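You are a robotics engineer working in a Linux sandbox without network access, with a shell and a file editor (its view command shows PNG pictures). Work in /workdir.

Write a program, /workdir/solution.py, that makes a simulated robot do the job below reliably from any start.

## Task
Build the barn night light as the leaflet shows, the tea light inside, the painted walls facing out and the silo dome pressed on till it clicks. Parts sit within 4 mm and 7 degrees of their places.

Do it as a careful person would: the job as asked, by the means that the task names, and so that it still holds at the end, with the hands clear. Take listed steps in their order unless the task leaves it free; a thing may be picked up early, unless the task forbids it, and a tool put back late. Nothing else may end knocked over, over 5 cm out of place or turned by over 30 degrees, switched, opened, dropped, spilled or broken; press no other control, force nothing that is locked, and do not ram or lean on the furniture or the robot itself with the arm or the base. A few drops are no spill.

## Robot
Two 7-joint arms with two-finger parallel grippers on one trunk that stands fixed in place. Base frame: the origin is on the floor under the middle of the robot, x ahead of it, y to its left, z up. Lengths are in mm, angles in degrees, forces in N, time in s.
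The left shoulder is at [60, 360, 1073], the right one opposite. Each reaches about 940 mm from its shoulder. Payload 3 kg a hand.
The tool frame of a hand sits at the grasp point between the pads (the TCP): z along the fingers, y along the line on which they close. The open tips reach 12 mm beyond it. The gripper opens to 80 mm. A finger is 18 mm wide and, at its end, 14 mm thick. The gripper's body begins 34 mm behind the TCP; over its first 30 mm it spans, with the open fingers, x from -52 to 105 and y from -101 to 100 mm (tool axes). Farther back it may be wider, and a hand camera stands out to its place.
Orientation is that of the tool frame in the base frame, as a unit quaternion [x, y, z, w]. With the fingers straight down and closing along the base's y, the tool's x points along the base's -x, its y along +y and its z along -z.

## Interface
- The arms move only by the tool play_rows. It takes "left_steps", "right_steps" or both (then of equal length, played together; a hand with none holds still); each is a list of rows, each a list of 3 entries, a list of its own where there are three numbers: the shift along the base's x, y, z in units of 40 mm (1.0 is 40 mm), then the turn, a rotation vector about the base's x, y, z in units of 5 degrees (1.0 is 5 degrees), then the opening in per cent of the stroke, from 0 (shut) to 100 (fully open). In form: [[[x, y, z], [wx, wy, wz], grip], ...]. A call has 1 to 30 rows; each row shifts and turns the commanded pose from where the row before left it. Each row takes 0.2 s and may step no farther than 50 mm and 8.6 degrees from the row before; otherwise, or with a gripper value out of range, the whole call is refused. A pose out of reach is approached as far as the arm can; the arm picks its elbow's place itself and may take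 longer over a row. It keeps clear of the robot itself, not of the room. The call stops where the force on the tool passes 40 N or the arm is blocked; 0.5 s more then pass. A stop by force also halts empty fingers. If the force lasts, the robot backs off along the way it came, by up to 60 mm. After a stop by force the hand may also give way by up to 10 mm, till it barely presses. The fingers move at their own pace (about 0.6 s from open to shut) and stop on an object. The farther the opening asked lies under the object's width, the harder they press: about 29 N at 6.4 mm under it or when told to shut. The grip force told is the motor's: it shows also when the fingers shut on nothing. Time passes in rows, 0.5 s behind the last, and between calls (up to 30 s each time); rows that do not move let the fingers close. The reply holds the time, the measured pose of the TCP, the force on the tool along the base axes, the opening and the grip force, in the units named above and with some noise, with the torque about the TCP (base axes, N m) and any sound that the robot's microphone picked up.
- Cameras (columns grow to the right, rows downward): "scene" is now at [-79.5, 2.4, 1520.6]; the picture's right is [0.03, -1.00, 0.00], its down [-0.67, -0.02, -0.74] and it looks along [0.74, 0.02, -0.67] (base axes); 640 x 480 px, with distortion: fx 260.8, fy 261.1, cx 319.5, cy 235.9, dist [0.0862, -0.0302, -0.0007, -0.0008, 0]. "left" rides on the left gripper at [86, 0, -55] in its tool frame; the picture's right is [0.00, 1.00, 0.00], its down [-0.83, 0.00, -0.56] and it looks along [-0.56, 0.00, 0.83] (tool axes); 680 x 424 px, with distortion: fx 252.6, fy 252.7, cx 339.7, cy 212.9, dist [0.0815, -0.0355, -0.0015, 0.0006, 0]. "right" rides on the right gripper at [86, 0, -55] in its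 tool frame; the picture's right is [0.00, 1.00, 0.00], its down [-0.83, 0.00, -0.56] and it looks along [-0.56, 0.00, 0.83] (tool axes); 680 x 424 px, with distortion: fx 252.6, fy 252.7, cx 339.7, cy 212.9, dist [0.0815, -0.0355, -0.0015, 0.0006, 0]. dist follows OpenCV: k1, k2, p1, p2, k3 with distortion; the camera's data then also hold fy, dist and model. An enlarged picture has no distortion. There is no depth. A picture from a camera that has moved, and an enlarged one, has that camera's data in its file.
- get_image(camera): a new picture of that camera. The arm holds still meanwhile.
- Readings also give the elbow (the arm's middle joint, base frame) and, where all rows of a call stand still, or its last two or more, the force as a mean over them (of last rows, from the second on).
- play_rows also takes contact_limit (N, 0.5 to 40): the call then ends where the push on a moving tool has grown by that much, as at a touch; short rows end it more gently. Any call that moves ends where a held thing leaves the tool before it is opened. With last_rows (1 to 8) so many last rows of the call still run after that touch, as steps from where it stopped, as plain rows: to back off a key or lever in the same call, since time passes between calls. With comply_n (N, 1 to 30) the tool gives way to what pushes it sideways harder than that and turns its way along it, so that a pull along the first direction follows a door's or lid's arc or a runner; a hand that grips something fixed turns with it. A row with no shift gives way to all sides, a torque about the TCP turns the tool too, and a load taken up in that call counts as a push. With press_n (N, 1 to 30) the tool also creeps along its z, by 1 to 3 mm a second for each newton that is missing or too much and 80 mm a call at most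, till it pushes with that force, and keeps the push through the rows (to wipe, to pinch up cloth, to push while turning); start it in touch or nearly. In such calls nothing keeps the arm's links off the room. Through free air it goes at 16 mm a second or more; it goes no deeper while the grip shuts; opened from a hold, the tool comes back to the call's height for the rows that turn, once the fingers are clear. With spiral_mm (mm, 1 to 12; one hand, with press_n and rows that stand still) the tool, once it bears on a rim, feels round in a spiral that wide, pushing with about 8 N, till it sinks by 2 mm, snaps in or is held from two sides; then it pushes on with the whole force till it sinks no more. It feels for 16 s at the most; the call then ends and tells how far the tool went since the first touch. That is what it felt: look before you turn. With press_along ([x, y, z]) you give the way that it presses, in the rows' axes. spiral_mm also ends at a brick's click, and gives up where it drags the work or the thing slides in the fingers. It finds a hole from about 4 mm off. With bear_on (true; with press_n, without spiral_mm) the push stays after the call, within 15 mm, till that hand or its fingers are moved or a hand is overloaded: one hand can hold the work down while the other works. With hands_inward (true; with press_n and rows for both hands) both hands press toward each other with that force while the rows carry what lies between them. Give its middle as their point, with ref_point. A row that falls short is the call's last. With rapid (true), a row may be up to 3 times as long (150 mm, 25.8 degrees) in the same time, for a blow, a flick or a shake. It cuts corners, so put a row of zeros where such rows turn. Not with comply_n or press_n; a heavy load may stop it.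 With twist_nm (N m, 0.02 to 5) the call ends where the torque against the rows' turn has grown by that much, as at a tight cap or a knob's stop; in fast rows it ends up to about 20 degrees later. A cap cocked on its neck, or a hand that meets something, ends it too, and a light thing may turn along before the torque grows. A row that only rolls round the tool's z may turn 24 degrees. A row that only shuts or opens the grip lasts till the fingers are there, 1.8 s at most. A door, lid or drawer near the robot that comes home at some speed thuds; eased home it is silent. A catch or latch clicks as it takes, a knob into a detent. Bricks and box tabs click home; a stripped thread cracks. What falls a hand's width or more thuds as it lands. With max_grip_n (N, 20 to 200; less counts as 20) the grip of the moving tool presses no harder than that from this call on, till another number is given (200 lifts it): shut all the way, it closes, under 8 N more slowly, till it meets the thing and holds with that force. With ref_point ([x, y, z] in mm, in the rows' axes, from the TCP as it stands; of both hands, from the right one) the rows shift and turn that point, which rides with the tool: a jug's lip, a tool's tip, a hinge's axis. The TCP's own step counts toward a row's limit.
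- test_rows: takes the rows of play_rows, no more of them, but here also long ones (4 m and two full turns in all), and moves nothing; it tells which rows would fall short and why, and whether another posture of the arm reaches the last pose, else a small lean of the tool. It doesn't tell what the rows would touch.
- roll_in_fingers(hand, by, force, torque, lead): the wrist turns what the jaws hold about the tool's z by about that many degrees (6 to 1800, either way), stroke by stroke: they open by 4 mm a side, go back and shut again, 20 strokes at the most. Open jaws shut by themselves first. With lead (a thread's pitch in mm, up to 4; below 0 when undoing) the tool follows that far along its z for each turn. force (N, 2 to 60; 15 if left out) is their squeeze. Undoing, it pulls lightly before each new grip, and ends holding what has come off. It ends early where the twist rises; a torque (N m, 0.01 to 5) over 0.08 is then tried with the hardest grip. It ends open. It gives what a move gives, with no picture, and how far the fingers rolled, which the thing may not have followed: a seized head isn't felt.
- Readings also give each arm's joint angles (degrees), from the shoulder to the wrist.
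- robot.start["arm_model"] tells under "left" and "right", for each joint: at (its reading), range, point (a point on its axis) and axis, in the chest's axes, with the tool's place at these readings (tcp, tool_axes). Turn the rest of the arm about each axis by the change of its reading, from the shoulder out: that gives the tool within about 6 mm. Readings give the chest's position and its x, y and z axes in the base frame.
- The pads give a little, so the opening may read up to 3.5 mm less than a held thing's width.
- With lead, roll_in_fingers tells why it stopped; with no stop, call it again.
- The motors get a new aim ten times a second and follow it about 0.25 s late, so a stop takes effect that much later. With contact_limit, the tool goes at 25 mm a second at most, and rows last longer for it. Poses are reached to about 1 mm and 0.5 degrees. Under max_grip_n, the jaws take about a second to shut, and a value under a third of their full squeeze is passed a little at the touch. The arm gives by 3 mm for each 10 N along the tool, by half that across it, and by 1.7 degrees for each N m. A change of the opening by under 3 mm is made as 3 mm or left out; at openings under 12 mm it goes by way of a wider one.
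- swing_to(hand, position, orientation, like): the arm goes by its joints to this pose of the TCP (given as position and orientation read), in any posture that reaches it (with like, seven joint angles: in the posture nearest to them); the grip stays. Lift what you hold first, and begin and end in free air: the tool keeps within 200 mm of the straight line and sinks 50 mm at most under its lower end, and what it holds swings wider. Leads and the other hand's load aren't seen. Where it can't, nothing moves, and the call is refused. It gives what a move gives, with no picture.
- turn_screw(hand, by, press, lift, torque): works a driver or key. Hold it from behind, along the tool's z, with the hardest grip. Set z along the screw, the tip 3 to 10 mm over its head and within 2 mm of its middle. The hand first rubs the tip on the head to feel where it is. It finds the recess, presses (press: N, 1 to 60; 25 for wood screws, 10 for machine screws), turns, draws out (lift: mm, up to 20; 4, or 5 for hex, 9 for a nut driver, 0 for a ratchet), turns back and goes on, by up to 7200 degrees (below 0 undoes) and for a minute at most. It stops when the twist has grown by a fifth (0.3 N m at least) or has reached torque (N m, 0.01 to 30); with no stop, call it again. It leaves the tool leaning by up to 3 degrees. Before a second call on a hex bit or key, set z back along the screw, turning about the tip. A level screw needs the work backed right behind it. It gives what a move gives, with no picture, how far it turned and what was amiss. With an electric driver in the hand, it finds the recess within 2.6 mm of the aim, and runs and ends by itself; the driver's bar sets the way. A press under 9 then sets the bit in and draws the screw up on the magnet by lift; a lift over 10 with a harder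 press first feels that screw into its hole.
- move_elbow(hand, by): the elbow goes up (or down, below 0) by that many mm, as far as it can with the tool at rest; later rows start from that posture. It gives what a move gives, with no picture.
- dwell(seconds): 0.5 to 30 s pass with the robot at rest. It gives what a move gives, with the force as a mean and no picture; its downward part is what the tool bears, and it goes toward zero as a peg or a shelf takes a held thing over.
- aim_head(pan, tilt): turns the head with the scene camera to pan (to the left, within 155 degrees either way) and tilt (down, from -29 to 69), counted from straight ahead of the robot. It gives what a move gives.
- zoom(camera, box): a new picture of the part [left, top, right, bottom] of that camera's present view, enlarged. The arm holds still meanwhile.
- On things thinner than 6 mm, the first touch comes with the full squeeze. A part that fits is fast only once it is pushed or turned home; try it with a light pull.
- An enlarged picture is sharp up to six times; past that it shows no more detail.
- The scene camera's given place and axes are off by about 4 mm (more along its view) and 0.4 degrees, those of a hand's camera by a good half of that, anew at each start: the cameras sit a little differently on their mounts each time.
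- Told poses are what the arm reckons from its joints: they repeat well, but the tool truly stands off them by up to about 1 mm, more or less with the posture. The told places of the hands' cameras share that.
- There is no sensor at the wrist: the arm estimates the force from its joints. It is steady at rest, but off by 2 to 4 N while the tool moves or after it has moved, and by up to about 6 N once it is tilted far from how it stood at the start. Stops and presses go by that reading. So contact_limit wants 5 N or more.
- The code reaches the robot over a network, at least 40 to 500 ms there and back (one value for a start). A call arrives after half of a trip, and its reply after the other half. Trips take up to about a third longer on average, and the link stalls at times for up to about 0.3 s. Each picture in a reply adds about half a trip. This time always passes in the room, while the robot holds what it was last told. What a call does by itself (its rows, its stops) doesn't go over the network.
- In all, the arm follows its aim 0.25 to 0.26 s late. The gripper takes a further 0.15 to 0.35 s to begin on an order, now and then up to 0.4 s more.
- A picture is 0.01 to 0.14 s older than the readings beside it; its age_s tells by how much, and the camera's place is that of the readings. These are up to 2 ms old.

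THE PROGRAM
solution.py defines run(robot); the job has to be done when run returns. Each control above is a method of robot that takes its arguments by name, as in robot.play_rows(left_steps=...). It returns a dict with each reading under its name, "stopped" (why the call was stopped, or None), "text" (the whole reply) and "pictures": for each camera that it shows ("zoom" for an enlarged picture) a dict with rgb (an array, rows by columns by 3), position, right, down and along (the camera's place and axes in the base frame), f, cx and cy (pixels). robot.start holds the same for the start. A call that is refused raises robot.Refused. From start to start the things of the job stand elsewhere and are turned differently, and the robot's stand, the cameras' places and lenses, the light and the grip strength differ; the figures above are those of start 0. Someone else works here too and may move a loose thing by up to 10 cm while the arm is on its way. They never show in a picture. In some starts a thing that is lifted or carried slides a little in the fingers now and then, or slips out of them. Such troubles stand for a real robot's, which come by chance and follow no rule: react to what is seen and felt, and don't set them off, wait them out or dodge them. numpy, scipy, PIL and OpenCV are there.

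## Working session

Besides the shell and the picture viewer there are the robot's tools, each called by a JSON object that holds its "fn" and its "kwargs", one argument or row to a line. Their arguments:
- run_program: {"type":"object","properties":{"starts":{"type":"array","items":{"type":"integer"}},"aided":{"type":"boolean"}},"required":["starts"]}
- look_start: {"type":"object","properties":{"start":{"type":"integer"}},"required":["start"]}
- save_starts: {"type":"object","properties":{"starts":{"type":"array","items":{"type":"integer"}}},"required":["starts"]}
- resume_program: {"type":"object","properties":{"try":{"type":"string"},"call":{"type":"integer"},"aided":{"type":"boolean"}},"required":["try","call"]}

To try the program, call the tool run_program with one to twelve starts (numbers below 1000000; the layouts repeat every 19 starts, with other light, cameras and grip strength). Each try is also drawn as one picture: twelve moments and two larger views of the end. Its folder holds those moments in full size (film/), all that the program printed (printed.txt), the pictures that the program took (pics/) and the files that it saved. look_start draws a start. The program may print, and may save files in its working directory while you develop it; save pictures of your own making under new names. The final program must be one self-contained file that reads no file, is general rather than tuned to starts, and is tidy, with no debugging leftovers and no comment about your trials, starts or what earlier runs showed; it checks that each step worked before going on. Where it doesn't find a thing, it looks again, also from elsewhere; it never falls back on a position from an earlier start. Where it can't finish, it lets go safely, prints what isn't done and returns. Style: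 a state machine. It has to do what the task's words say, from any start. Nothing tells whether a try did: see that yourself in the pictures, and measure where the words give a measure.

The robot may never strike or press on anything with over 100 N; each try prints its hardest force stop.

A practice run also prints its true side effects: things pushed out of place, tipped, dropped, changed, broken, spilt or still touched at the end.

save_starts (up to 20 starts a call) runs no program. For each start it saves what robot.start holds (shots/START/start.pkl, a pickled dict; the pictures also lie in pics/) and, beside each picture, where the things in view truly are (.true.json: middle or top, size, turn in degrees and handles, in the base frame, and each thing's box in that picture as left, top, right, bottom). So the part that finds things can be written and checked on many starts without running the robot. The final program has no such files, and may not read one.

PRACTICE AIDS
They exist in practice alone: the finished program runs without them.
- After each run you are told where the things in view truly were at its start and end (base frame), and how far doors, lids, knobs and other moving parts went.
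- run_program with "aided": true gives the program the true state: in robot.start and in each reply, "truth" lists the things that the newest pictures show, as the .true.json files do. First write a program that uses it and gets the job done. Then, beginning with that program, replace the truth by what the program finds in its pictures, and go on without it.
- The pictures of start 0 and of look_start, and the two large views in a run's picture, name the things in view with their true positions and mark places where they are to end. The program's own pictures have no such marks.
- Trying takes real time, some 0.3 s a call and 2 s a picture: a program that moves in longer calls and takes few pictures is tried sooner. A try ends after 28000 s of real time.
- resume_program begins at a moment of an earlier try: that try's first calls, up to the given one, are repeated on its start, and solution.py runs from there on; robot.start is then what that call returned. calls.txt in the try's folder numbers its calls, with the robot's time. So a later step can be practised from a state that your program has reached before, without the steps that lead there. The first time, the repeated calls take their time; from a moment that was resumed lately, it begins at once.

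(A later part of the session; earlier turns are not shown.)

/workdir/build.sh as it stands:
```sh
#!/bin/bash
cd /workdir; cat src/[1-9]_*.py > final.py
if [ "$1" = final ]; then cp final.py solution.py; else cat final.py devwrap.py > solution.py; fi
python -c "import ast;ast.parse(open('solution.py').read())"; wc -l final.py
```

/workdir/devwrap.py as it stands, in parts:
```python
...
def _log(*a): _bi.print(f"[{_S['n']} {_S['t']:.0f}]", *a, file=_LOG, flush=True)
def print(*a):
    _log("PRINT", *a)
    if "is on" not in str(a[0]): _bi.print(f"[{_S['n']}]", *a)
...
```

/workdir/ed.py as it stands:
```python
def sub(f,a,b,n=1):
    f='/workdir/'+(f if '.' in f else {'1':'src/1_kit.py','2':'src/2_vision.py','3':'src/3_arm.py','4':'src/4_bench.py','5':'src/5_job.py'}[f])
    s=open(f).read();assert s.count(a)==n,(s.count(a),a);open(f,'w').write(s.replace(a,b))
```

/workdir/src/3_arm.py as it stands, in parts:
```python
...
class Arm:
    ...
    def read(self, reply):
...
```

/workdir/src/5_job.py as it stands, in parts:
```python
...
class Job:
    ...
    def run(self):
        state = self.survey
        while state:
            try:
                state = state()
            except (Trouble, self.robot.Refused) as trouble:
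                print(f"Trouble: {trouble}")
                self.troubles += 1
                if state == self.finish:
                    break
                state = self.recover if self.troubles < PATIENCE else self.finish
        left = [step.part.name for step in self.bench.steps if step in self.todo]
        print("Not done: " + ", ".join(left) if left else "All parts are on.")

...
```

```bash
cd /workdir && sed -n 361,700p src/4_bench.py; cat devwrap.py
```

```text
        def in_reach(arm, grasp, pose):
            tools = [pose @ turn(z=by) @ hold @ grasp.pose for by in turns]
            return sorted((cost, by) for cost, by in zip(map(arm.effort, tools), turns) if cost < np.inf)

        def clearest(grasp, pose, ranked, bound):
            best = None
            for cost, by in ranked:
                if cost < bound - 0.3:
                    mover.pose = pose @ turn(z=by)
                    cost += self.crowding(part.pose @ grasp.pose, grasp.opening, part)
                    if cost < bound:
                        bound, best = cost, by
            return bound, best

        options = [(arm, grasp, in_reach(arm, grasp, start), in_reach(arm, grasp, goal))
                   for arm in arms or self.arms for grasp in choices]
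        options = sorted((o for o in options if o[2] and o[3]), key=lambda o: o[1].cost + o[2][0][0] + o[3][0][0])
        best, bound = None, 1e3
        for arm, grasp, starts, ends in options:
            start_cost, first = clearest(grasp, start, starts, bound - grasp.cost - ends[0][0])
            end_cost, last = clearest(grasp, goal, ends, bound - grasp.cost - start_cost)
            if first is not None and last is not None:
                bound = grasp.cost + start_cost + end_cost
                best = Plan(arm, grasp, bound, first, last)
        mover.local = rest
        return best

    def route(self, step):
        """The plan for a step, if there is one."""
        part = step.part
        plan = self.plan(part, part, step.choices, part.pose, step.release, step.turns)
        return plan or (self.relay(step, self.pickups(part)) if part.astray else None)

    # Turning a fallen part upright, by passing it from hand to hand.

    @staticmethod
    def slips_on(part, grasp, *ways):
        """Whether the hand can come along its fingers, and from these ways, and shut with only its pads touching."""
        alone = Thing(part.name, part.shape, None, np.eye(4))
        hands = [make_hand(grasp.pose, grasp.width + 3)] + [
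            make_hand(shift(*back * way) @ grasp.pose, grasp.opening - 2)
            for back in (12, 30) for way in (-grasp.pose[:3, 2], *ways)]
        return grasp.cost < np.inf and grasp.width < 75 and all(
            gap(piece, alone, 4) > (3 if piece.shape is PALM else 0.3) for hand in hands for piece in hand)

    def pickups(self, part):
        """The plans that take up the part as it lies."""
        for pose in PINCHES[part.shape]:
            tool = part.pose @ pose
            lean = norm(lean_of(tool))
            if lean < 62 and min(arm.effort(tool) for arm in self.arms) < np.inf:
                grasp = self.clear_pinch(part, pose)
                for arm in self.arms:
                    yield Plan(arm, grasp, grasp.cost + lean / 30 + arm.effort(part.pose @ grasp.pose))

    def clear_pinch(self, part, pose):
        """The best pinch close to this pose that has the fingertips clear of what the part lies on and by."""
        tool, best = part.pose @ pose, Grasp(pose, 0, np.inf)
        fingers = make_hand(tool, pinch(part.shape, pose).width + 4)[1:]
        floors = [min(finger.corners()[:, 2].min() - TABLE_HEIGHT for finger in fingers)]
        floors.append(min(floors + [gap(finger, slab) for finger in fingers for slab in (self.board, self.rack)]))
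        way = (inv(part.pose) @ backed(tool, 1) - pose)[:3, 3]
        for aside in (0, -5, 5):
            for rise in np.unique(np.maximum(1.6 - np.c_[floors], (0, 4, 7.5))):
                grasp = pinch(part.shape, shift(*rise * way + aside * np.cross(way, pose[:3, 1])) @ pose)
                if grasp.cost < best.cost and self.slips_on(part, grasp, way):
                    grasp.cost += max(self.crowding(part.pose @ grasp.pose, opening, part)
                                      for opening in (grasp.width, grasp.opening))
                    best = min(best, grasp, key=lambda grasp: grasp.cost)
            if best.cost < np.inf:
                break
        return best

    def meeting(self, giver, taker):
        """How awkward a handover is, and the part's pose for it, with the hands pointing down and inward."""
        both = giver, taker
        left, right = [plan.hold[:3, 2] for plan in both][::giver.arm.sign]
        if giver.arm is taker.arm or angle(left, right) < 85:
            return np.inf, None
        frame = shift(*(giver.hold + taker.hold)[:3, 3] / 2)
        across, up = unit(right - left), unit(1e-4 * giver.hold[:3, 0] - left - right)
        frame[:3, :3] = np.column_stack([np.cross(across, up), across, up])
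        poses = [shift(*MEETING) @ turn(y=pitch) @ inv(frame) for pitch in (0, -25)]
        strains = [sum(plan.arm.strain(pose @ plan.hold) for plan in both) for pose in poses]
        cost = min(strains) + 3 + angle(left, right) / 90
        for backs in (0, 0), (0, 30), (30, 0):
            if cost < np.inf:
                hands = [make_hand(plan.hold @ shift(z=-back), plan.grasp.opening) for plan, back in zip(both, backs)]
                room = min(gap(a, b) for a, b in itertools.product(*hands))
                cost += (15 - room) ** 2 / 80 if room > 4 else np.inf
        return cost, poses[np.argmin(strains)]

    def handovers(self, givers, takers):
        """Those of the givers that can pass the part on, each with the best of the takers to follow it."""
        takers = cheapest(takers)
        for giver in givers:
            best, bound = None, np.inf
            for taker in takers:
                cost = taker.cost + self.meeting(giver, taker)[0] if taker.cost + 5 < bound else np.inf
                if cost < bound:
                    best, bound = taker, cost
            if best:
                yield Plan(giver.arm, giver.grasp, giver.cost + bound, then=best)

    def relay(self, step, starts):
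        """The best plan that leads from one of the starts, over as few handovers as will do, to the step's place."""
        part, starts = step.part, cheapest(starts)
        if not starts:
            return None
        holds = [pinch(part.shape, pose) for pose in PINCHES[part.shape][::2]]
        holds = [replace(grasp, cost=1 + 2 * grasp.cost) for grasp in holds
                 if grasp.cost < 2 and self.slips_on(part, grasp)]
        steep = [grasp for grasp in holds if norm(lean_of(grasp.pose)) < 62 and abs(grasp.pose[2, 1]) < 0.1
                 and norm(apply(grasp.pose, PAD_MIDDLE * UP)[:2]) < 1 and len(step.turns) == 1]
        takers = [replace(plan, first=by) for arm in self.arms for choices in (step.choices, steep)
                  for plan in cheapest((self.plan(part, part, [grasp], step.release, step.release, step.turns, [arm])
                                        for grasp in choices), 8) for by in step.turns[::2]]
        for _ in range(3):
            plans = cheapest(itertools.islice(self.handovers(starts, takers), 10))
            if plans:
                break
            middles = [Plan(arm, grasp, grasp.cost) for grasp in holds for arm in self.arms]
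            takers += list(self.handovers(middles, takers))
        return plans[0] if plans else None

    # Bringing the board and the rack into reach.

    def overreach(self, arm, points):
        return norm(points - arm.shoulder[:2]).max(-1) - UPRIGHT_REACH

    def haul_for(self, part):
        """The haul that has to come before this part, if any."""
        if self.rack_home is None:
            self.rack_home = flat(self.rack.pose) + (-8, 24, 0)     # a little room for the board
        if part.shape is TEA_LIGHT:
            return None
        return self.rack_haul() or (self.board_haul() if part.shape is GABLE else None)

    def best_haul(self, base, handles, ways, costs):
        """The cheapest of the ways (n, k, 3) on which the board and the rack stay apart."""
        board, rack = (ways, flat(self.rack.pose)) if base is self.board else (flat(self.board.pose), ways)
        room = between(board, rack)
        costs = costs + 40 * np.maximum(np.minimum(room[:, 0] - 1, 14) - room.min(1), 0)
        costs += 10 * np.maximum(14 - room[:, -1], 0) + 0.1 * norm((ways[:, -1] - ways[:, 0]) * (1, 1, 4))
        way = ways[costs.argmin()]
        return Haul(base, handles, way) if norm((way[-1] - way[0]) * (1, 1, 3)) > 7 else None

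    def handles(self):
        """The plates in the rack's slots, the best to haul it by first."""
        parts = [thing for thing in self.things if thing.carrier is self.rack and thing.local[2, 3] < TAB - 1]
        return sorted(parts, key=lambda part: (part.shape is not SUNFLOWER, abs(part.local[0, 3])))

    def rack_haul(self):
        """The rack comes forward while its plates are out of reach, and then goes back."""
        parts = self.handles()
        if not parts:
            return None
        here, slots = flat(self.rack.pose), [part.local[:2, 3] for part in parts]
        ends = self.rack_home + grid(np.arange(-200, 1, 4), np.arange(0, 41, 4), [0])
        too_far = self.overreach(self.left, spots(ends, slots))
        if self.overreach(self.left, spots(self.rack_home, slots)) < 0:
            ends, too_far = self.rack_home[None], np.zeros(1)
            if norm((here - self.rack_home) * (1, 1, 1.5)) < 14:
                return None
        elif self.overreach(self.left, spots(here, slots)) < 4:
            return None
        costs = 10 * np.maximum(too_far + 6, 0)
        return self.best_haul(self.rack, parts, np.linspace(here, ends, 9, axis=1), costs)

    def board_haul(self):
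        """The board comes by its dowel till the front gable can go in, and by that gable the rest of the way."""
        gable = self.steps[1].part
        steered = gable.carrier is self.board
        far_points = [(-35, 66), (-150, 58), (142, 58), (170, -14)] if steered else [(-35, -22)]

        def misfits(places):
            too_far = self.overreach(self.left, spots(places, far_points))
            overhang = 5 - self.on_table(spots(places, [(-134, -66), (94, -66)])).min(-1)
            if not steered:
                return np.stack([too_far, overhang], -1)
            return np.stack([too_far, overhang, 8 - between(places, self.rack_home),
                             self.overreach(self.right, spots(places, [DOWEL[:2]]))], -1)

        here = flat(self.board.pose)
        if misfits(here).max() < 4:
            return None
        if steered:
            ends = grid(np.arange(560, 760, 4), np.arange(-100, 240, 5), np.arange(-126, -70, 2))
            ends = ends[np.argsort(misfits(ends).max(1))[:4000]]
            ways = np.linspace(here, ends, 9, axis=1)
        else:
            ways = self.trailing(here, grid(np.arange(-160, 61, 4), np.arange(-80, 121, 4)))
        corners = self.on_table(spots(ways[:, -1], footprint(BOARD_SIZE))).min(1)
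        misfit = misfits(ways[:, -1])
        costs = (10 * np.maximum(misfit, 0) + np.maximum(misfit + 12, 0) ** 2 / 8).sum(1)
        return self.best_haul(self.board, [gable if steered else self.board], ways,
                              costs + 0.5 * np.maximum(10 - corners, 0))

    @staticmethod
    def trailing(here, pulls):
        """The ways of the board when its dowel is pulled by so much; it swings as it follows."""
        friction_radius, stages = 125, 8
        ways = [np.tile(here, (len(pulls), 1))]
        for _ in range(stages):
            dowel = spots(ways[-1], [DOWEL[:2]])[:, 0]
            lever, pull = dowel - ways[-1][:, :2], pulls / stages
            swing = (lever[:, 0] * pull[:, 1] - lever[:, 1] * pull[:, 0]) / (friction_radius ** 2 + norm(lever) ** 2)
            at_dowel = np.c_[dowel + pull, ways[-1][:, 2] + np.degrees(swing)]
            ways.append(np.c_[spots(at_dowel, [-DOWEL[:2]])[:, 0], at_dowel[:, 2]])
        return np.stack(ways, 1)

    # Making room.

    def hindrances(self, step):
        """The fewest loose or racked neighbours without which the step could be done, nearest first."""
        gaps = {t: gap(t, step.part, 130) for t in self.known()[2:] if t.carrier in (None, self.rack)}
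        near = sorted((t for t in gaps if t is not step.part and gaps[t] < 130),
                      key=lambda t: (t.carrier is self.rack and t not in self.handles(), gaps[t]))
        self.ignored, hindering = near, []
        if near and self.route(step):
            while near:
                thing = near.pop()
                self.ignored = near + hindering
                if not self.route(step):
                    hindering.insert(0, thing)
        self.ignored = []
        return hindering

    def freeing_haul(self, part):
        """The rack comes nearer with a fallen part that lies on it, and goes away from one that lies beside it."""
        here, corners = flat(self.rack.pose), part.corners()[:, :2]
        if not self.handles() or outside(here, RACK_SIZE, corners) > 60:
            return None
        on_top = outside(here, RACK_SIZE, part.middle()[None, :2]) < -3
        ends = here + grid(np.arange(-40, 1, 10), np.arange(0, 61, 10), [0])
        costs = ends[:, 0] if on_top else -outside(ends, RACK_SIZE, corners)
        overhang = -self.on_table(spots(ends, footprint(RACK_SIZE))).min(1)
        return self.best_haul(self.rack, self.handles(), np.linspace(here, ends, 9, axis=1),
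                              costs + 3 * np.maximum(overhang - 30, 0))

    def slide_for(self, part):
        """How the shut fingers can slide a fallen plate to where it can be taken up: their plan and their way."""
        start, middle, floor = part.pose, part.middle(), part.corners()[:, 2].min()
        face, best, bound = start[:3, 1] * np.sign(start[2, 1]), (None, None), np.inf
        if part.shape not in PLATES or face[2] < 0.75:
            return best
        laid = shift(*middle[:2], floor + 4) @ turn(*unit(np.cross(face, UP)) * angle(face, UP)) @ shift(*-middle)
        slabs = [slab for slab in (self.board, self.rack) if abs(slab.pose[2, 3] - floor) < 3]
        tips = [Grasp(inv(start) @ shift(*middle) @ tip.pose, 0, tip.cost, 0)
                for tip in grasps(0, (16 - PAD_MIDDLE,), ANY_TURN, (0, 20, 40))]
        for length, heading in itertools.product(range(35, 180, 35), range(0, 360, 20)):
            way = apply(turn(z=heading), (length, 0, 0))
            end = (middle + way)[None, :2]
            borne = floor < TABLE_HEIGHT + 3 or any(outside(flat(s.pose), s.shape.half_size, end) < -15 for s in slabs)
            if not (borne and self.on_table(end) > 40 and self.stays_clear([part], way, -1)):
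                continue
            part.pose = shift(*way) @ laid @ start
            free = all(gap(part, other) > -3 for other in self.known() if other is not part)
            cost = length / 70 + min((plan.cost for plan in self.pickups(part)) if free else (), default=np.inf)
            part.pose = start
            plan = cost < bound and self.plan(part, part, tips, start, shift(*way) @ start)
            if plan and cost + plan.cost < bound and self.stays_clear([part, *make_hand(start @ plan.hold, 0)], way, 0):
                best, bound = (plan, way), cost + plan.cost
        return best

    def roof_haul(self, roof):
        """The roof comes nearer by the end of its ridge if it stands too far off to be lifted."""
        here = flat(roof.pose)
        ways = np.linspace(here, here + grid(np.arange(-70, -19, 10), np.arange(-60, 61, 15), [0]), 9, axis=1)
        others = np.vstack([apply(t.pose, t.shape.points[::8]) for t in self.known() if t is not roof])
        room = outside(ways, roof.shape.half_size, others[:, :2]).min(1)
        costs = self.overreach(self.right, ways[:, -1:, :2]) + 10 * np.maximum(25 - room, 0)
        return Haul(roof, [roof], ways[costs.argmin()])

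    def in_the_way(self, haul):
        """The loose things that a haul would push or hem in."""
        def hindered(thing):
            room = outside(haul.way, haul.size, thing.corners()[:, :2])
            return room.min() < min(room[0] - 3, 25) or (thing.shape is CUPOLA and room[-1] < min(room[0], 60))
        return [thing for thing in self.loose() if hindered(thing)]

    def asides(self, thing, wanted, haul):
        """Steps that would take the thing out of the way of the wanted one, best first."""
        if thing.carrier is not self.rack:
            places = self.free_places(thing, haul)
            return [Step(thing, None, place, ()) for place in places[:1] + places[5::len(places) // 8 + 1]]
        return self.stands(thing, wanted, gap(thing, wanted, 300) + 10)

    def stands(self, plate, shunned, room):
        """Steps that would stand the plate on the rack with that much room to the shunned thing, most room first."""
        stands = [Thing(plate.name, plate.shape, self.rack, shift(x, y, TAB))
                  for x, y in grid((-90, -30, 30, 90), (-68, 0, 70))]
        others = [other for other in self.known() if other not in (plate, self.rack)]
        return [Step(plate, self.rack, stand.local, ()) for stand in sorted(stands, key=lambda s: -gap(s, shunned, 300))
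                if min(gap(stand, other, 24) for other in others) >= 24 and gap(stand, shunned, 300) > room]

    def step_to_undo(self, step):
        """The last step done, if taking the latest plates off again would free this step's fallen part."""
        done = [other for other in reversed(self.steps) if other.part.carrier is other.base]
        latest = list(itertools.takewhile(lambda other: other.part.shape in PLATES, done))
        self.ignored = [other.part for other in latest]
        frees = latest and step.origin.known and (self.route(step.undone) or self.slide_for(step.part)[0])
        self.ignored = []
        return latest[0] if frees else None

    def free_places(self, thing, haul):
        """Poses on bare table, to the right of the work, in which the thing could wait; nearest first."""
        places = np.stack(np.meshgrid(*SEARCHED, TABLE_HEIGHT), -1)[:, :, 0]
        pixels = self.overview.project(places)
        bare = (self.overview.sample(self.overview.likeness(self.colour), pixels) > 0.4) & self.overview.shows(pixels)
        bare = cv2.medianBlur(bare.astype(np.uint8), 3)
        points = places[::3, ::3, :2].reshape(-1, 2)
        room = 4 * cv2.distanceTransform(bare, cv2.DIST_L2, 3)[::3, ::3].ravel() + 25
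        room = np.minimum(room, self.on_table(points) + 20)
        for other in self.loose():
            room = np.minimum(room, norm(points - other.middle()[:2]) - girth(other))
        slabs = [(flat(self.board.pose)[None], BOARD_SIZE), (flat(self.rack.pose)[None], RACK_SIZE)]
        for way, size in slabs + ([(haul.way, haul.size)] if haul else []):
            room = np.minimum(room, outside(way[:, None], size, points[:, None]).min(0) - 25)
        room -= girth(thing)
        cost = (norm(points - thing.middle()[:2]) + 3 * np.maximum(points[:, 1] + 240, 0)
                + 6 * np.maximum(60 - room, 0))
        free = np.flatnonzero((room > 38) & (self.overreach(self.right, points[:, None]) < -20))
        height = TABLE_HEIGHT - thing.shape.corners[:, 2].min()
        return [shift(*points[k], height) @ turn(z=-90) for k in free[np.argsort(cost[free])]]




# ======================================================== development logging
import pickle as _pk, time as _time, traceback as _tb, builtins as _bi
np.set_printoptions(suppress=True, precision=2, linewidth=200)
_LOG = open("log.txt", "w"); _FITS = []; _S = dict(n=0, t=0.0, truth=None, pic=0)
def _log(*a): _bi.print(f"[{_S['n']} {_S['t']:.0f}]", *a, file=_LOG, flush=True)
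def print(*a):
    _log("PRINT", *a)
    if "is on" not in str(a[0]): _bi.print(f"[{_S['n']}]", *a)
class _Rec:
    def __init__(s, r): s._r = r; s.start = r.start; s.Refused = r.Refused
    def __getattr__(s, name):
        def call(**k):
            r = getattr(s._r, name)(**k); _S['n'] += 1; _S['t'] = r.get('time', _S['t'])
            if r.get('truth'): _S['truth'] = r['truth']
            if name == 'zoom':
                _S['pic'] = _S['n']; _log('zoom', k['camera'], k['box']); return r
            h = k.get('hand') or ('left' if 'left_steps' in k else 'right')
            odd = {a: b for a, b in r.items() if not a.startswith(('left', 'right', 'time', 'chest', 'head', 'text', 'pict', 'truth', 'stopped'))}
            if 'heard' in odd: _log('  odd', odd['heard'])
            rows = k.get(h + '_steps'); d = np.sum([x[0] for x in rows], 0) * 40 if rows else ''
            extra = [l for l in r['text'].split('\n') if l and not l.startswith(('left_', 'right_', 'time', 'chest', 'head')) and 'joints allow' not in l and 'stops so far' not in l]
            _log(name[:5], h[0], len(rows or []), d, k.get('contact_limit', ''), '->', r[h + '_position'], 'F', r[h + '_wrist_force'], 'o', r[h + '_opening'], 'g', r[h + '_grasp_force'], 'q', np.round(r[h + '_joint angles']).astype(int), ' | '.join(extra)[:260])
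            _watch(r, h)
            return r
        return call
_W = {}
def _watch(r, h):
    job = _S.get('job')
    if not job or not r.get('truth'): return
    arm = getattr(job.bench, h)
    T = shift(*r[h + '_position']); T[:3, :3] = Rotation.from_quat(r[h + '_orientation']).as_matrix()
    for t in job.bench.things:
        if t.carrier is not arm.palm:
            if t.carrier is None or t.carrier.shape is not PALM: _W.pop(t.name, None)
            continue
        c = [q for q in r['truth'] if t.name.split()[-1] in q['name']]
        if not c: continue
        m = apply(T @ t.local, t.shape.middle); q = min(c, key=lambda q: norm(m - q['centre'])); loc = apply(inv(T), q['centre'])
        if t.name not in _W:
            if norm(m - q['centre']) > 30: continue
            _W[t.name] = apply(t.local, t.shape.middle)
        if norm(loc - _W[t.name]) > 2.6 and norm(_W[t.name]) < 90:
            _log('  SLIP', t.name, 'tool-frame', loc - _W[t.name], 'at', q['centre'], 'tilt', q['tilt'], 'yaw', q['yaw']); _W[t.name] = loc
_fit0 = fit
_init0 = View.__init__
def _init(self, *a):
    _init0(self, *a); self.pic = _S['pic']
View.__init__ = _init
def _rec(v, thing, **k):
    idx = {id(t): i for i, t in enumerate(v.things)}
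    job = _S.get('job')
    if job: idx.update({id(job.bench.left.palm): len(v.things) - 6, id(job.bench.right.palm): len(v.things) - 3})
    return dict(pic=v.pic, camera=v.camera, f=v.focal, c=v.centre, colour=np.array(v.table_colour), thing=idx.get(id(thing)), truth=_S['truth'],
                state=[(idx.get(id(t.carrier)), t.local) for t in v.things], **k)
def _err(thing, within=12):
    err = ''
    for t in _S['truth'] or []:
        d = thing.middle() - t['centre']
        if norm(d) < within and thing.name.split()[-1] in t['name']: err = f"true-err {d} {wrap(2 * (yaw_of(thing.pose) - t['yaw'])) / 2:.1f} tilt {t['tilt']}"
    return err
def fit(views, thing, spread, reach, about=None, **k):
    if _S.get('quiet'): return _fit0(views, thing, spread, reach, about, **k)
    rec = _rec(views[0], thing, spread=spread, reach=reach, about=about)
    if len(views) > 1: rec['views'] = [_rec(v, thing) for v in views]
    before = thing.pose; frame = before if about is None else about
    m = _fit0(views, thing, spread, reach, about, **k)
    if (reach == 2.2 and m.share + m.least < 0.95) or (reach == 12 and m.share < 0.45): return m
    _FITS.append(rec)
    _log(f"  fit#{len(_FITS) - 1}", thing.name, f"{m.share:.2f}/{m.count}/{m.least:.2f}", six_of(inv(frame) @ thing.pose @ inv(before) @ frame), '@', thing.pose[:3, 3], f"{yaw_of(thing.pose):.1f}", _err(thing))
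    return m
def _desc(p):
    g = p.grasp; return f"{p.arm.side[0]} w{g.width:.0f} @{np.round(apply(p.hold, (0, 0, 3.5))).astype(int)} z{np.round(p.hold[:3, 2], 1)} c{g.cost:.1f}" + (' > ' + _desc(p.then) if p.then else '')
_best0 = best_fit
def best_fit(views, thing, poses, rounds=0):
    rec = _rec(views[0], thing, poses=poses); rec['views'] = [_rec(v, thing) for v in views]; _FITS.append(rec)
    _S['quiet'] = True; r = _best0(views, thing, poses, rounds)
    p = thing.pose; m = _fit0(views, thing, (0,) * 6, 1); thing.pose = p; _S['quiet'] = False
    tr = [(t['centre'], t['tilt']) for t in _S['truth'] or [] if thing.name.split()[-1] in t['name']]
    _log(f"  best#{len(_FITS) - 1}", thing.name, r, f"{m.share:.2f}/{m.count}", '@', thing.middle(), 'tilt %.0f' % angle(p[:3, 2], UP), _err(thing) or tr, 'off', six_of(inv(poses[0]) @ p) if len(poses) == 15 else '')
    return r
def _wrap(name):
    f = getattr(Job, name)
    def g(self):
        t0 = _time.process_time(); _log('==', name, self.step.part.name if self.step else '')
        if name in ('pick',): _log('  plan', self.arm.side, six_of(self.plan.grasp.pose @ DOWN), self.plan.first, self.plan.last)
        if name in ('pick', 'hand_over') and self.plan.then: _log('  route', _desc(self.plan))
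        if name == 'slide': _log('  SLIDE', self.step.part.name, self.step.part.middle(), 'face %.0f' % angle(self.step.part.pose[:3, 1], UP), 'to', self.step.part.middle() + self.way, self.arm.side, 'lean %.0f' % norm(lean_of(self.step.part.pose @ self.plan.hold)))
        if name == 'drag': _log('  haul', self.haul.base.name, self.haul.way[0], self.haul.way[-1])
        r = f(self)
        if name == 'insert' and self.way_back and abs(self.sag()) > 1.5: _log('  SAG %.1f' % self.sag())
        if _time.process_time() - t0 > 3: _log('  cpu %.1f' % (_time.process_time() - t0))
        return r
    setattr(Job, name, g)
_names = list(vars(Job))
for _n in _names[_names.index('survey'):_names.index('finish') + 1]: _wrap(_n)
def run(robot):
    t0 = _time.time()
    try: _S['job'] = Job(_Rec(robot)); _S['job'].run()
    except Exception: _log(_tb.format_exc()); _bi.print(_tb.format_exc()[-900:])
    _pk.dump(_FITS, open('fits.pkl', 'wb')); _log('real', _time.time() - t0, 'cpu', _time.process_time())
```

```bash
cd /workdir && cat src/2_vision.py; cat fake.py | head -80
```

```text
# --------------------------------------------------------------------- seeing

OPPONENT = np.array([[0.12, 0.12, 0.12], [0.7, 0.0, -0.7], [-0.4, 0.8, -0.4]], np.float32).T


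def tones_of(rgb):
    """Brightness and two hues, on a scale whose steps don't depend on the camera's gains.

    Brightness counts less, since it goes with the shadows.
    """
    return 100 * np.log(rgb + 15) @ OPPONENT


SEARCHED = np.arange(520, 1040, 4.0), np.arange(-660, 700, 4.0)     # x and y of the table in reach


@dataclass
class Match:
    """How well a model lies on a picture."""
    share: float = 0.0      # of the edge points in view, those found where the model has them
    count: int = 0
    least: float = 0.0      # the share among the edges that run the way that fits worst

    def good(self, share=0.55):
        return self.share >= share and self.count >= 12


class View:
    """An undistorted picture, with the things that may show in it."""

    def __init__(self, picture, camera, things, table_height, table_colour):
        self.rgb = picture["rgb"].astype(np.float32)
        self.size = np.array(self.rgb.shape[1::-1])
        self.focal, self.centre = picture["f"], np.array([picture["cx"], picture["cy"]])
        self.camera, self.eye = camera, camera[:3, 3]
        self.things, self.table_height, self.table_colour = things, table_height, table_colour

    def project(self, points):
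        local = (points - self.eye) @ self.camera[:3, :3]
        return self.centre + self.focal * local[..., :2] / np.maximum(local[..., 2:], 1.0)

    def rays(self, pixels):
        local = np.concatenate([(pixels - self.centre) / self.focal, np.ones_like(pixels[..., :1])], -1)
        return unit(local @ self.camera[:3, :3].T)

    def shows(self, pixels):
        return ((pixels > 4) & (pixels < self.size - 5)).all(-1)

    @staticmethod
    def sample(image, pixels):
        return cv2.remap(image, pixels.astype(np.float32), None, cv2.INTER_LINEAR,
                         borderMode=cv2.BORDER_REPLICATE)

    def render(self, pixels):
        """The distance and the colour that the models give at these pixels."""
        rays = self.rays(pixels)
        depth = (self.eye[2] - self.table_height + 3) / np.maximum(-rays[:, 2], 1e-3)
        colour = np.tile(self.table_colour, (len(rays), 1))
        for thing in self.things:
            if not thing.known:
                continue
            to_middle, pose = thing.middle() - self.eye, thing.pose
            near = np.flatnonzero(to_middle @ to_middle - (rays @ to_middle) ** 2 < thing.shape.radius ** 2)
            if len(near):
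                reach, coat, normal = thing.shape.cast(apply(inv(pose), self.eye), rays[near] @ pose[:3, :3])
                hit = reach < depth[near]
                depth[near[hit]] = reach[hit]
                colour[near[hit]] = coat[hit] * (0.62 + 0.38 * np.maximum(normal[hit] @ pose[2, :3], -0.3))[:, None]
        return depth, colour

    def edges(self, things, faint=False):
        """The clean, unhidden edges of the things: points, normals in the picture, colour steps.

        With `faint`, edges between like colours count too; their step is unknown and given as zero.
        """
        points, tangents = np.hstack([thing.edges_from(self.eye) for thing in things])
        pixels = self.project(points)
        keep = np.flatnonzero(self.shows(pixels))
        keep = keep[::len(keep) // 1200 + 1]
        keep = keep[self.render(pixels[keep])[0] > norm(points[keep] - self.eye) - 0.7]
        points, pixels = points[keep], pixels[keep]
        normals = unit(self.project(points + 0.1 * tangents[keep]) - pixels)[:, ::-1] * (-1, 1)
        beside = pixels + np.array([-2, -0.5, 0.5, 2])[:, None, None] * normals
        tones = tones_of(self.render(beside.reshape(-1, 2))[1]).reshape(4, -1, 3)
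        steps = tones[2] - tones[1]
        blur = norm(tones[1] - tones[0]) + norm(tones[3] - tones[2])
        clean = (norm(steps) > 12) & (blur < 0.4 * norm(steps))
        unknown = faint & (norm(steps * (1, 4, 4)) < 24) & (blur < 6)
        steps[unknown], clean[unknown] = 0, True
        return points[clean], normals[clean], steps[clean]

    def offsets(self, points, normals, steps, reach):
        """How far along its normal (px) each edge lies in the picture; nan where it doesn't show."""
        limit = np.clip(reach * self.focal / norm(points - self.eye), 2.5, 60)
        along = np.arange(-np.ceil(limit.max()) - 3, np.ceil(limit.max()) + 3.1, 0.5)
        line = self.project(points)[:, None] + along[:, None] * normals[:, None]
        aside = normals[:, None, ::-1] * (-1, 1)
        colours = sum(self.sample(self.rgb, line + k * aside) for k in (-1, 0, 1)) / 3
        response = norm(gaussian_filter1d(colours, 1.4, axis=1, order=1) @ OPPONENT * (2, 1, 1))
        change = 6 * gaussian_filter1d(tones_of(colours), 2.0, axis=1, order=1)
        expected = norm(steps)[:, None]
        likeness = np.where(expected, (unit(change) * unit(steps)[:, None]).sum(2), 1)
        sharpness = (response - 1.2 * gaussian_filter1d(response, 6, axis=1)) / 1.2
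        strength = np.where(expected, likeness * norm(change) / (expected + 1e-9), sharpness)
        peak = ((response == maximum_filter(response, (1, 3))) & (likeness > 0.35)
                & (strength > 0.15) & (response > 0.6) & (abs(along) <= limit[:, None]))
        merit = peak * likeness * np.minimum(strength, 0.8) * (1 - 0.6 * (along / limit[:, None]) ** 2)
        row, best = np.arange(len(points)), merit.argmax(1).clip(1, len(along) - 2)
        before, at, after = (response[row, best + k] for k in (-1, 0, 1))
        fine = 0.25 * (before - after) / np.minimum(before - 2 * at + after, -1e-6)
        return np.where(peak[row, best], along[best] + fine, np.nan)

    def gauge(self, things, reach, nudges, faint):
        """One row for each edge point of the things.

        It holds the normal (2), the offset, the pixels to a mm, the lens's
        possible error, and how far each of the small motions would move it.
        """
        points, normals, steps = self.edges(things, faint)
        if len(points) < 4:
            return np.zeros((0, 5 + len(nudges)))
        pixels = self.project(points)
        return np.column_stack([
            normals, self.offsets(points, normals, steps, reach), self.focal / norm(points - self.eye),
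            0.005 * self.focal * (norm(pixels - self.centre) / self.focal) ** 3,
            *[((self.project(apply(nudge, points)) - pixels) * normals).sum(1) for nudge in nudges]])

    def strange_edges(self):
        """For each of eight directions, a map of the picture's edges that no known thing accounts for."""
        down, right = np.gradient(cv2.GaussianBlur(tones_of(self.rgb), (0, 0), 1.2), axis=(0, 1))
        steepest = np.hypot(norm(down), norm(right)) + 1e-6
        grain = cv2.medianBlur(np.uint8(100 * np.minimum(steepest, 1.2)), 17) / 100
        known = np.zeros(steepest.shape, np.uint8)
        for thing in self.things:
            if thing.known and thing.shape in (BOARD, RACK):
                pixels = self.project(apply(thing.pose, thing.shape.points))
                known[tuple(pixels[self.shows(pixels)].round().astype(int).T[::-1])] = 1
            elif thing.known and thing.shape is not PALM and (thing.middle() - self.eye) @ self.camera[:3, 2] > 60:
                cv2.fillConvexPoly(known, self.outline(thing.corners()), 1)
        strength = np.clip(2 * (steepest - 2.2 * grain - 0.2), 0, 1) * (1 - cv2.dilate(known, np.ones((7, 7))))
        return np.array([strength * (norm(np.cos(a) * right + np.sin(a) * down) / steepest) ** 8
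                         for a in np.arange(8) * np.pi / 8], np.float32)

    def votes(self, maps, thing, shifts):
        """How well the thing's edges lie along those in the maps, for each of these shifts of it."""
        points, tangents = thing.edges_from(self.eye)
        some = np.linspace(0, len(points) - 1, 70).astype(int)
        pixels = self.project(points[some])
        along = self.project(points[some] + tangents[some]) - pixels
        way = np.round(np.arctan2(along[:, 0], -along[:, 1]) * 8 / np.pi).astype(int) % 8
        moved = self.project(thing.middle() + shifts) - self.project(thing.middle())
        column, row = np.clip((pixels + moved[:, None] + 0.5).astype(int), 0, self.size - 1).T
        return norm(along) @ maps[way[:, None], row, column] / norm(along).sum()

    def balance(self):
        """Scales the colours so that the table looks as it does to the scene camera."""
        pixels = self.project(np.stack(np.meshgrid(*SEARCHED, self.table_height), -1)[:, 20:, 0])
        self.rgb *= self.table_colour / np.median(self.sample(self.rgb, pixels)[self.shows(pixels)], 0)

    def likeness(self, colour):
        """A map of how much each pixel looks like this colour, in light or in shade."""
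        smooth = cv2.GaussianBlur(self.rgb, (0, 0), 1.0)
        ratio = np.log((smooth + 10) / (np.float32(colour) + 10))
        light = ratio.mean(2)
        off_hue = norm(ratio - light[..., None]) / (0.16 + 0.3 * np.log(colour).std())
        off_light = np.maximum(abs(light + 0.25) - 0.45, 0) / 0.15
        return np.exp(-0.5 * (off_hue ** 2 + off_light ** 2)).astype(np.float32)

    def on_level(self, pixels, height):
        rays = self.rays(pixels)
        return self.eye + rays * ((height - self.eye[2]) / np.minimum(rays[..., 2:], -1e-3))

    def outline(self, points):
        return cv2.convexHull(self.project(points).round().astype(np.int32))[:, 0]

    def guesses(self, shape, poses, count):
        """Where on the table the picture has the shape's colour and outline, best first.

        `poses` are the ways in which it may stand, each at x = y = 0.
        """
        alike = self.likeness(shape.colours[0])
        alike *= alike > self.likeness(self.table_colour)
        for thing in self.things:
            if thing.known and thing.carrier is None and thing.shape is not PALM:
                cv2.fillConvexPoly(alike, self.outline((thing.corners() + thing.middle() / 4) * 0.8), 0)
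        places = np.stack(np.meshgrid(*SEARCHED, apply(poses[0], shape.middle)[2]), -1)[:, :, 0]
        pixels = self.project(places)
        filled, around = (cv2.GaussianBlur(self.sample(alike, pixels) * self.shows(pixels), (0, 0), shape.radius / k)
                          for k in (12, 5))
        filled -= 0.8 * around
        seeds = np.argwhere((filled == maximum_filter(filled, 7)) & (filled > 0.05))
        found = []
        for seed in sorted(seeds, key=lambda s: -filled[tuple(s)])[:2 * count]:
            for pose in poses:
                pose = shift(*places[tuple(seed)][:2]) @ pose
                outline = self.outline(apply(pose, shape.corners))
                rim = int(np.ptp(outline, axis=0).max() / 12) + 2
                corner, size = outline.min(0) - rim, np.ptp(outline, axis=0) + 2 * rim + 1
                if (size > 1.5 * self.size).any():
                    continue
                body = cv2.fillConvexPoly(np.zeros(size[::-1], np.float32), outline - corner, 1)
                around = cv2.dilate(body, np.ones((2 * rim + 1,) * 2)) - body
                patch = cv2.warpAffine(alike, np.c_[np.eye(2), size // 2 - corner], 2 * size)
                scores = cv2.matchTemplate(patch, body / body.sum() - around / around.sum(), cv2.TM_CCORR)
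                _, score, _, best = cv2.minMaxLoc(scores)
                middle = apply(pose, shape.middle)
                moved = self.on_level(self.project(middle[None]) + best - size // 2, middle[2])[0]
                found.append((score, shift(*(moved - middle)) @ pose))
        return [pose for _, pose in best_first(found)[:count]]


def best_first(trials):
    """Sorts tuples that begin with a score."""
    return sorted(trials, key=lambda trial: -trial[0])


def fit(views, thing, spread, reach, about=None):
    """Moves the thing till its edges lie on those in the pictures.

    `spread` is the doubt about each of the three shifts and turns, in the
    frame `about` (by default the thing's own); `reach` is how far to search.
    """
    about = thing.pose if about is None else about
    start, spread, six = inv(about) @ thing.pose, np.array(spread, float), np.zeros(6)
    group = [t for t in views[0].things if t.rides_on(thing)]
    reaches = [reach * 0.6 ** k for k in range(8) if reach * 0.6 ** k > 1.3]
    for reach in reaches[:1] + reaches + [1.0]:
        nudges = [about @ motion(six + 0.01 * d) @ inv(about @ motion(six)) for d in np.diag(spread)]
        rows = np.vstack([view.gauge(group, reach, nudges, thing.astray) for view in views])
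        found = rows[np.isfinite(rows[:, 2])]
        if len(found) < 8:
            return Match(0.0, len(rows))
        (offsets, scale, lens_error), slopes = found[:, 2:5].T, found[:, 5:] / 0.01
        drift, change = six / np.maximum(spread, 1e-9), np.zeros(6)
        for width in (1.0, 0.6, 0.4, 0.25, 0.2):
            noise = np.maximum(width * reach * scale, 0.45 + lens_error / 2)
            weight = 0.15 / (noise ** 2 + (offsets - slopes @ change) ** 2) * min(reach, 3) ** 2
            change = np.linalg.solve((slopes.T * weight) @ slopes + np.eye(6), (slopes.T * weight) @ offsets - drift)
        six += change * spread
        thing.pose = about @ motion(six) @ start
    leeway = np.maximum((0.5 if len(views) == 1 else 0.9) * scale, 0.9) + lens_error
    close, normals = found[abs(offsets - slopes @ change) < leeway, :2], rows[:, :2]
    shares = np.linalg.eigvals(np.linalg.solve(normals.T @ normals + np.eye(2), close.T @ close))
    return Match(len(close) / len(rows), len(rows), shares.real.min())


def refine(views, thing, spread, reach, share=0.4):
    """Fits the thing if it shows, and tells whether it does."""
    before = thing.local
    found = fit(views, thing, spread, reach).good(share)
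    thing.local = thing.local if found else before
    return found


def best_fit(views, thing, poses, rounds=0):
    """Fits the thing freely from each of the poses and keeps the best. Of equals, the nearest to the first wins.

    Each further round starts from all about the most promising fit that has not had its round yet.
    """
    others = np.array([other.middle() for other in views[0].things if other.known and not other.rides_on(thing)])
    fits, centres, starts = [], [], poses
    while True:
        for thing.pose in starts:
            match = fit(views, thing, (4, 4, 5, 10, 10, 8), 6, shift(*thing.middle()))
            score = (match.share - 0.35) * match.count * (1 - norm(six_of(inv(poses[0]) @ thing.pose)[3:]) / 1800)
            sunk = thing.corners()[:, 2].min() < views[0].table_height - 5
            if match.count > 4 * thing.shape.radius and norm(others - thing.middle()).min() > 7 and not sunk:
                fits.append((score, match, thing.pose))
        fits = best_first(fits)
        fresh = [pose for _, _, pose in fits if all(norm(six_of(inv(pose) @ centre)) > 6 for centre in centres)]
        if not fresh or len(centres) == rounds or (fits[0][1].good(0.75) and fresh[0] is not fits[0][2]):
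            break
        centres.append(fresh[0])
        starts = lookalikes(thing.shape, fresh[0])
    good = [pose for _, match, pose in fits if match.good(0.6)]
    thing.pose = (good or poses)[0]
    return bool(good)


def tumbles(views, thing, site, on_table):
    """Poses near the site in which a thing that has fallen would account for strange edges."""
    maps = [view.strange_edges() for view in views]
    places = site + np.stack(np.meshgrid(*[np.arange(-180, 181, 2.0)] * 2, 0), -1)[:, :, 0]
    strange, seen = np.zeros((2, *places.shape[:2]))
    for view, edges in zip(views, maps):
        pixels = view.project(places)
        shown = view.shows(pixels) & (on_table(view.on_level(pixels, view.table_height)) > 4)
        strange += shown * view.sample(cv2.blur(edges.max(0), (3, 3)), pixels)
        seen += shown
    strange = cv2.GaussianBlur(strange / (seen + 0.5), (0, 0), thing.shape.radius / 4)
    seeds = np.argwhere((strange == maximum_filter(strange, 15)) & (strange > 0.01))
    seeds = sorted(seeds, key=lambda seed: -strange[tuple(seed)])
    stride = 1.5 + thing.shape.radius / 25
    shifts = stride * grid(range(-11, 12), range(-11, 12), [0])
    blur = round(stride * views[0].focal / norm(views[0].eye - site)) | 1
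    maps = [np.array([cv2.blur(cv2.dilate(m, np.ones((blur, blur))), (blur, blur)) for m in edges]) for edges in maps]
    for edges in maps:
        edges[:, [0, -1]] = edges[:, :, [0, -1]] = 0    # the rim stands for all that lies outside the picture
    firsts, others = [], []
    for seed in [site] + [places[tuple(seed)] for seed in seeds[:5]]:
        slabs = [t.shape.distance(apply(inv(t.pose), seed[None]) * (1, 1, 0) - UP * 9) for t in views[0].things[:2]]
        levels, found = [0] * int(min(slabs) > -8) + [19] * int(min(slabs) < 25), []
        for stance in stances(thing.shape):
            trials = []
            for level, yaw in itertools.product(levels, range(0, 360, 12)):
                thing.local = shift(*seed[:2], views[0].table_height + level) @ turn(z=yaw) @ stance
                votes = sum(view.votes(edges, thing, shifts) for view, edges in zip(views, maps))
                trials.append((votes.max(), yaw, shift(*shifts[votes.argmax()]) @ thing.local))
            trials = best_first(trials)
            found += trials[:1] + [trial for trial in trials if abs(wrap(trial[1] - trials[0][1])) > 50][:1]
        firsts += best_first(found)[:3]
        others += best_first(found)[3:]
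    thing.local = None
    return [pose for _, _, pose in firsts + best_first(others)[:20]]


def stances(shape):
    """The ways in which a shape may come to rest, each with its middle over the origin."""
    if shape in RINGS:
        tips = [turn(x=tip) for tip in (0, 30, 60, 90)]
    elif shape in ROUND:
        tips = [turn(x=tip) for tip in (0, 30, 90, 135, 180)]
    elif shape in (CUPOLA, ROOF):
        tips = [turn(), turn(x=85), turn(y=85), turn(x=180), turn(y=130)]
    else:
        tips = ([turn(x=tip) for tip in (0, 30, -30, 52, -52, 74, -74, 90, -90, 112, -112, 138, -138, 180)]
                + [turn(y=tip) for tip in (40, -40, 80, -80, 130, -130)]
                + [turn(y=roll) @ turn(x=tip) for roll in (35, -35) for tip in (90, -90)])
    tips = [tip @ shift(*-shape.middle) for tip in tips]
    return [shift(z=-apply(tip, shape.corners)[:, 2].min()) @ tip for tip in tips]


def lookalikes(shape, pose):
    """Other poses in which the shape would fill much the same room."""
    flips = [turn(*by * axis) for by in (180,) * (shape not in RINGS) + (-16, 16) for axis in np.eye(3)]
    flips += [turn(z=90), turn(z=-90)] * (shape is CUPOLA)
    return [pose @ shift(*shape.middle) @ flip @ shift(*-shape.middle) for flip in flips]


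def camera_of(picture):
    pose = np.eye(4)
    pose[:3] = np.column_stack([picture[key] for key in ("right", "down", "along", "position")])
    return motion(six_of(pose))


# kinematic stand-in: perfect perception, checks reach and clearance along all rows
import sys,pickle,time,glob
import vt
exec(compile(open('/workdir/final.py').read(),'final.py','exec'))
np.set_printoptions(suppress=True,precision=0,linewidth=200)
class V:
    eye=np.zeros(3)
    def project(s,P): return P[...,:2]
    def shows(s,p): return np.ones(p.shape[:-1],bool)
    def likeness(s,c): return None
    def sample(s,i,p): return (abs(p[...,1])<650)*1.0
def fit(*a,**k): return Match(1,100,1)
class R:
    class Refused(Exception): pass
    def __init__(s):
        s.start=pickle.load(open('shots/0/start.pkl','rb'));s.P={h:shift(*s.start[h+'_position'])@DOWN for h in('left','right')};s.o={'left':80,'right':80};s.t=0;s.n=0;s.bad={}
    def reply(s):
        r=dict(stopped=None,heard='click');s.n+=1;s.t+=.8
        for h,P in s.P.items(): r.update({h+'_position':P[:3,3],h+'_orientation':Rotation.from_matrix(P[:3,:3]).as_quat(),h+'_opening':s.o[h],h+'_joint angles':[0]*7,h+'_wrist_force':[0,0,0]})
        return r
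    def swing_to(s,hand,position,**k): s.P[hand]=shift(*position)@DOWN;return s.reply()
    def play_rows(s,**k):
        h='left' if 'left_steps' in k else 'right';b=s.job.bench;arm=getattr(b,h)
        for d,w,g in k[h+'_steps']:
            assert norm(np.array(d))*40<=50 and norm(np.array(w))*5<=8.6 and 0<=g<=100
            P=turn(*np.array(w)*5)@s.P[h];P[:3,3]=s.P[h][:3,3]+np.array(d)*40;s.P[h]=P;s.t+=.2
            s.o[h]=g*.8 if g else max(s.job.plan.grasp.width,0)
            sp,be,ro,sw=arm.posture(P);nm=s.job.step.part.name if s.job.step else ''
            if sp<2 or be<8 or abs(ro+45)>160 or sw>140: s.bad[nm,'lim']=np.array([sp,be,ro,*P[:3,3]])
            if norm(np.array(d))*40>7:
                for t in b.known():
                    if not t.rides_on(arm.palm) and gap(make_hand(P,0)[0],t)<1: s.bad[nm,'hit '+t.name]=P[:3,3]
        return s.reply()
def go(name,L,verbose=False):
    r=R();j=r.job=Job(r);b=j.bench;out=[]
    m=dict(board='board',rack='rack',roof='roof',red='red ring',w1='lower white ring',w2='upper white ring',dome='dome',cup='cupola',tea='tea light')
    T={t.name:t for t in b.things}
    for k,n in m.items(): T[n].local=L[k]
    def survey(*a): b.rest();b.front_edge=L['edge'];b.overview=V()
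    b.survey=survey;b.look=lambda *a,**k:V();b.calibrated=True
    for st in('pick','drag'):
        def w(st=st,f=getattr(j,st)):
            if st=='drag': out.append(f'HAUL {j.haul.base.name} {j.haul.way[0]}>{j.haul.way[-1]}')
            elif j.step.base is None: out.append(f'aside {j.step.part.name} {j.arm.side[0]} {j.step.seat[:2,3]}')
            elif verbose: out.append(f'{j.step.part.name} {j.arm.side[0]} lean{norm(lean_of(j.plan.grasp.pose)):.0f} tw{twist_of(j.plan.grasp.pose):.0f} z{j.plan.grasp.pose[2,3]:.0f}')
            if len(out)>45: raise SystemError(out)
            return f()
        setattr(j,st,w)
    global print
    import builtins
    print=lambda *a:out.append(a[0]) if 'is on' not in a[0] else None
    t0=time.time();j.run();print=builtins.print
    print(name,'; '.join(out),r.bad,f'sim {r.t:.0f}s calls {r.n} cpu {time.time()-t0:.0f}',flush=True)
if __name__=='__main__':
    LS=pickle.load(open('data/layouts.pkl','rb'))
    ks=[int(a) for a in sys.argv[1:] if a!='v'] or sorted(LS)
    for k in ks: go(k,LS[k],'v' in sys.argv)
```

```bash
cd /workdir && export OMP_NUM_THREADS=1 && python - <<'E'
from ed import sub
sub('5','''            except (Trouble, self.robot.Refused) as trouble:
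''','''            except Exception as trouble:    # a Trouble, a refused call or a computation that failed
''')
s=open('devwrap.py').read()
s=s.replace('''        r = f(self)
''','''        try: r = f(self)
        except Trouble: raise
        except Exception:
            _log('EXC', _tb.format_exc()); _bi.print('EXC', _tb.format_exc()[-500:]); raise
''')
open('devwrap.py','w').write(s)
E
./build.sh; awk 'length>120' src/*.py; python fake.py 0 7 2>&1 | tail -5
```

```text
2136 final.py
0 HAUL rack [730. 338. -98.]>[722. 362. -98.]; HAUL board [ 803.   -0. -101.]>[ 788.   25. -104.]; aside cupola r [ 628. -396.]; HAUL board [ 788.   25. -104.]>[660.  65. -98.]; All parts are on. {} sim 966s calls 373 cpu 11
7 HAUL rack [736. 287. -99.]>[728. 311. -99.]; aside cupola r [ 556. -204.]; HAUL board [813. -54. -99.]>[ 767.  -15. -112.]; aside cupola r [ 556. -456.]; HAUL board [ 767.  -15. -112.]>[ 628.   20. -100.]; All parts are on. {} sim 995s calls 386 cpu 11
```

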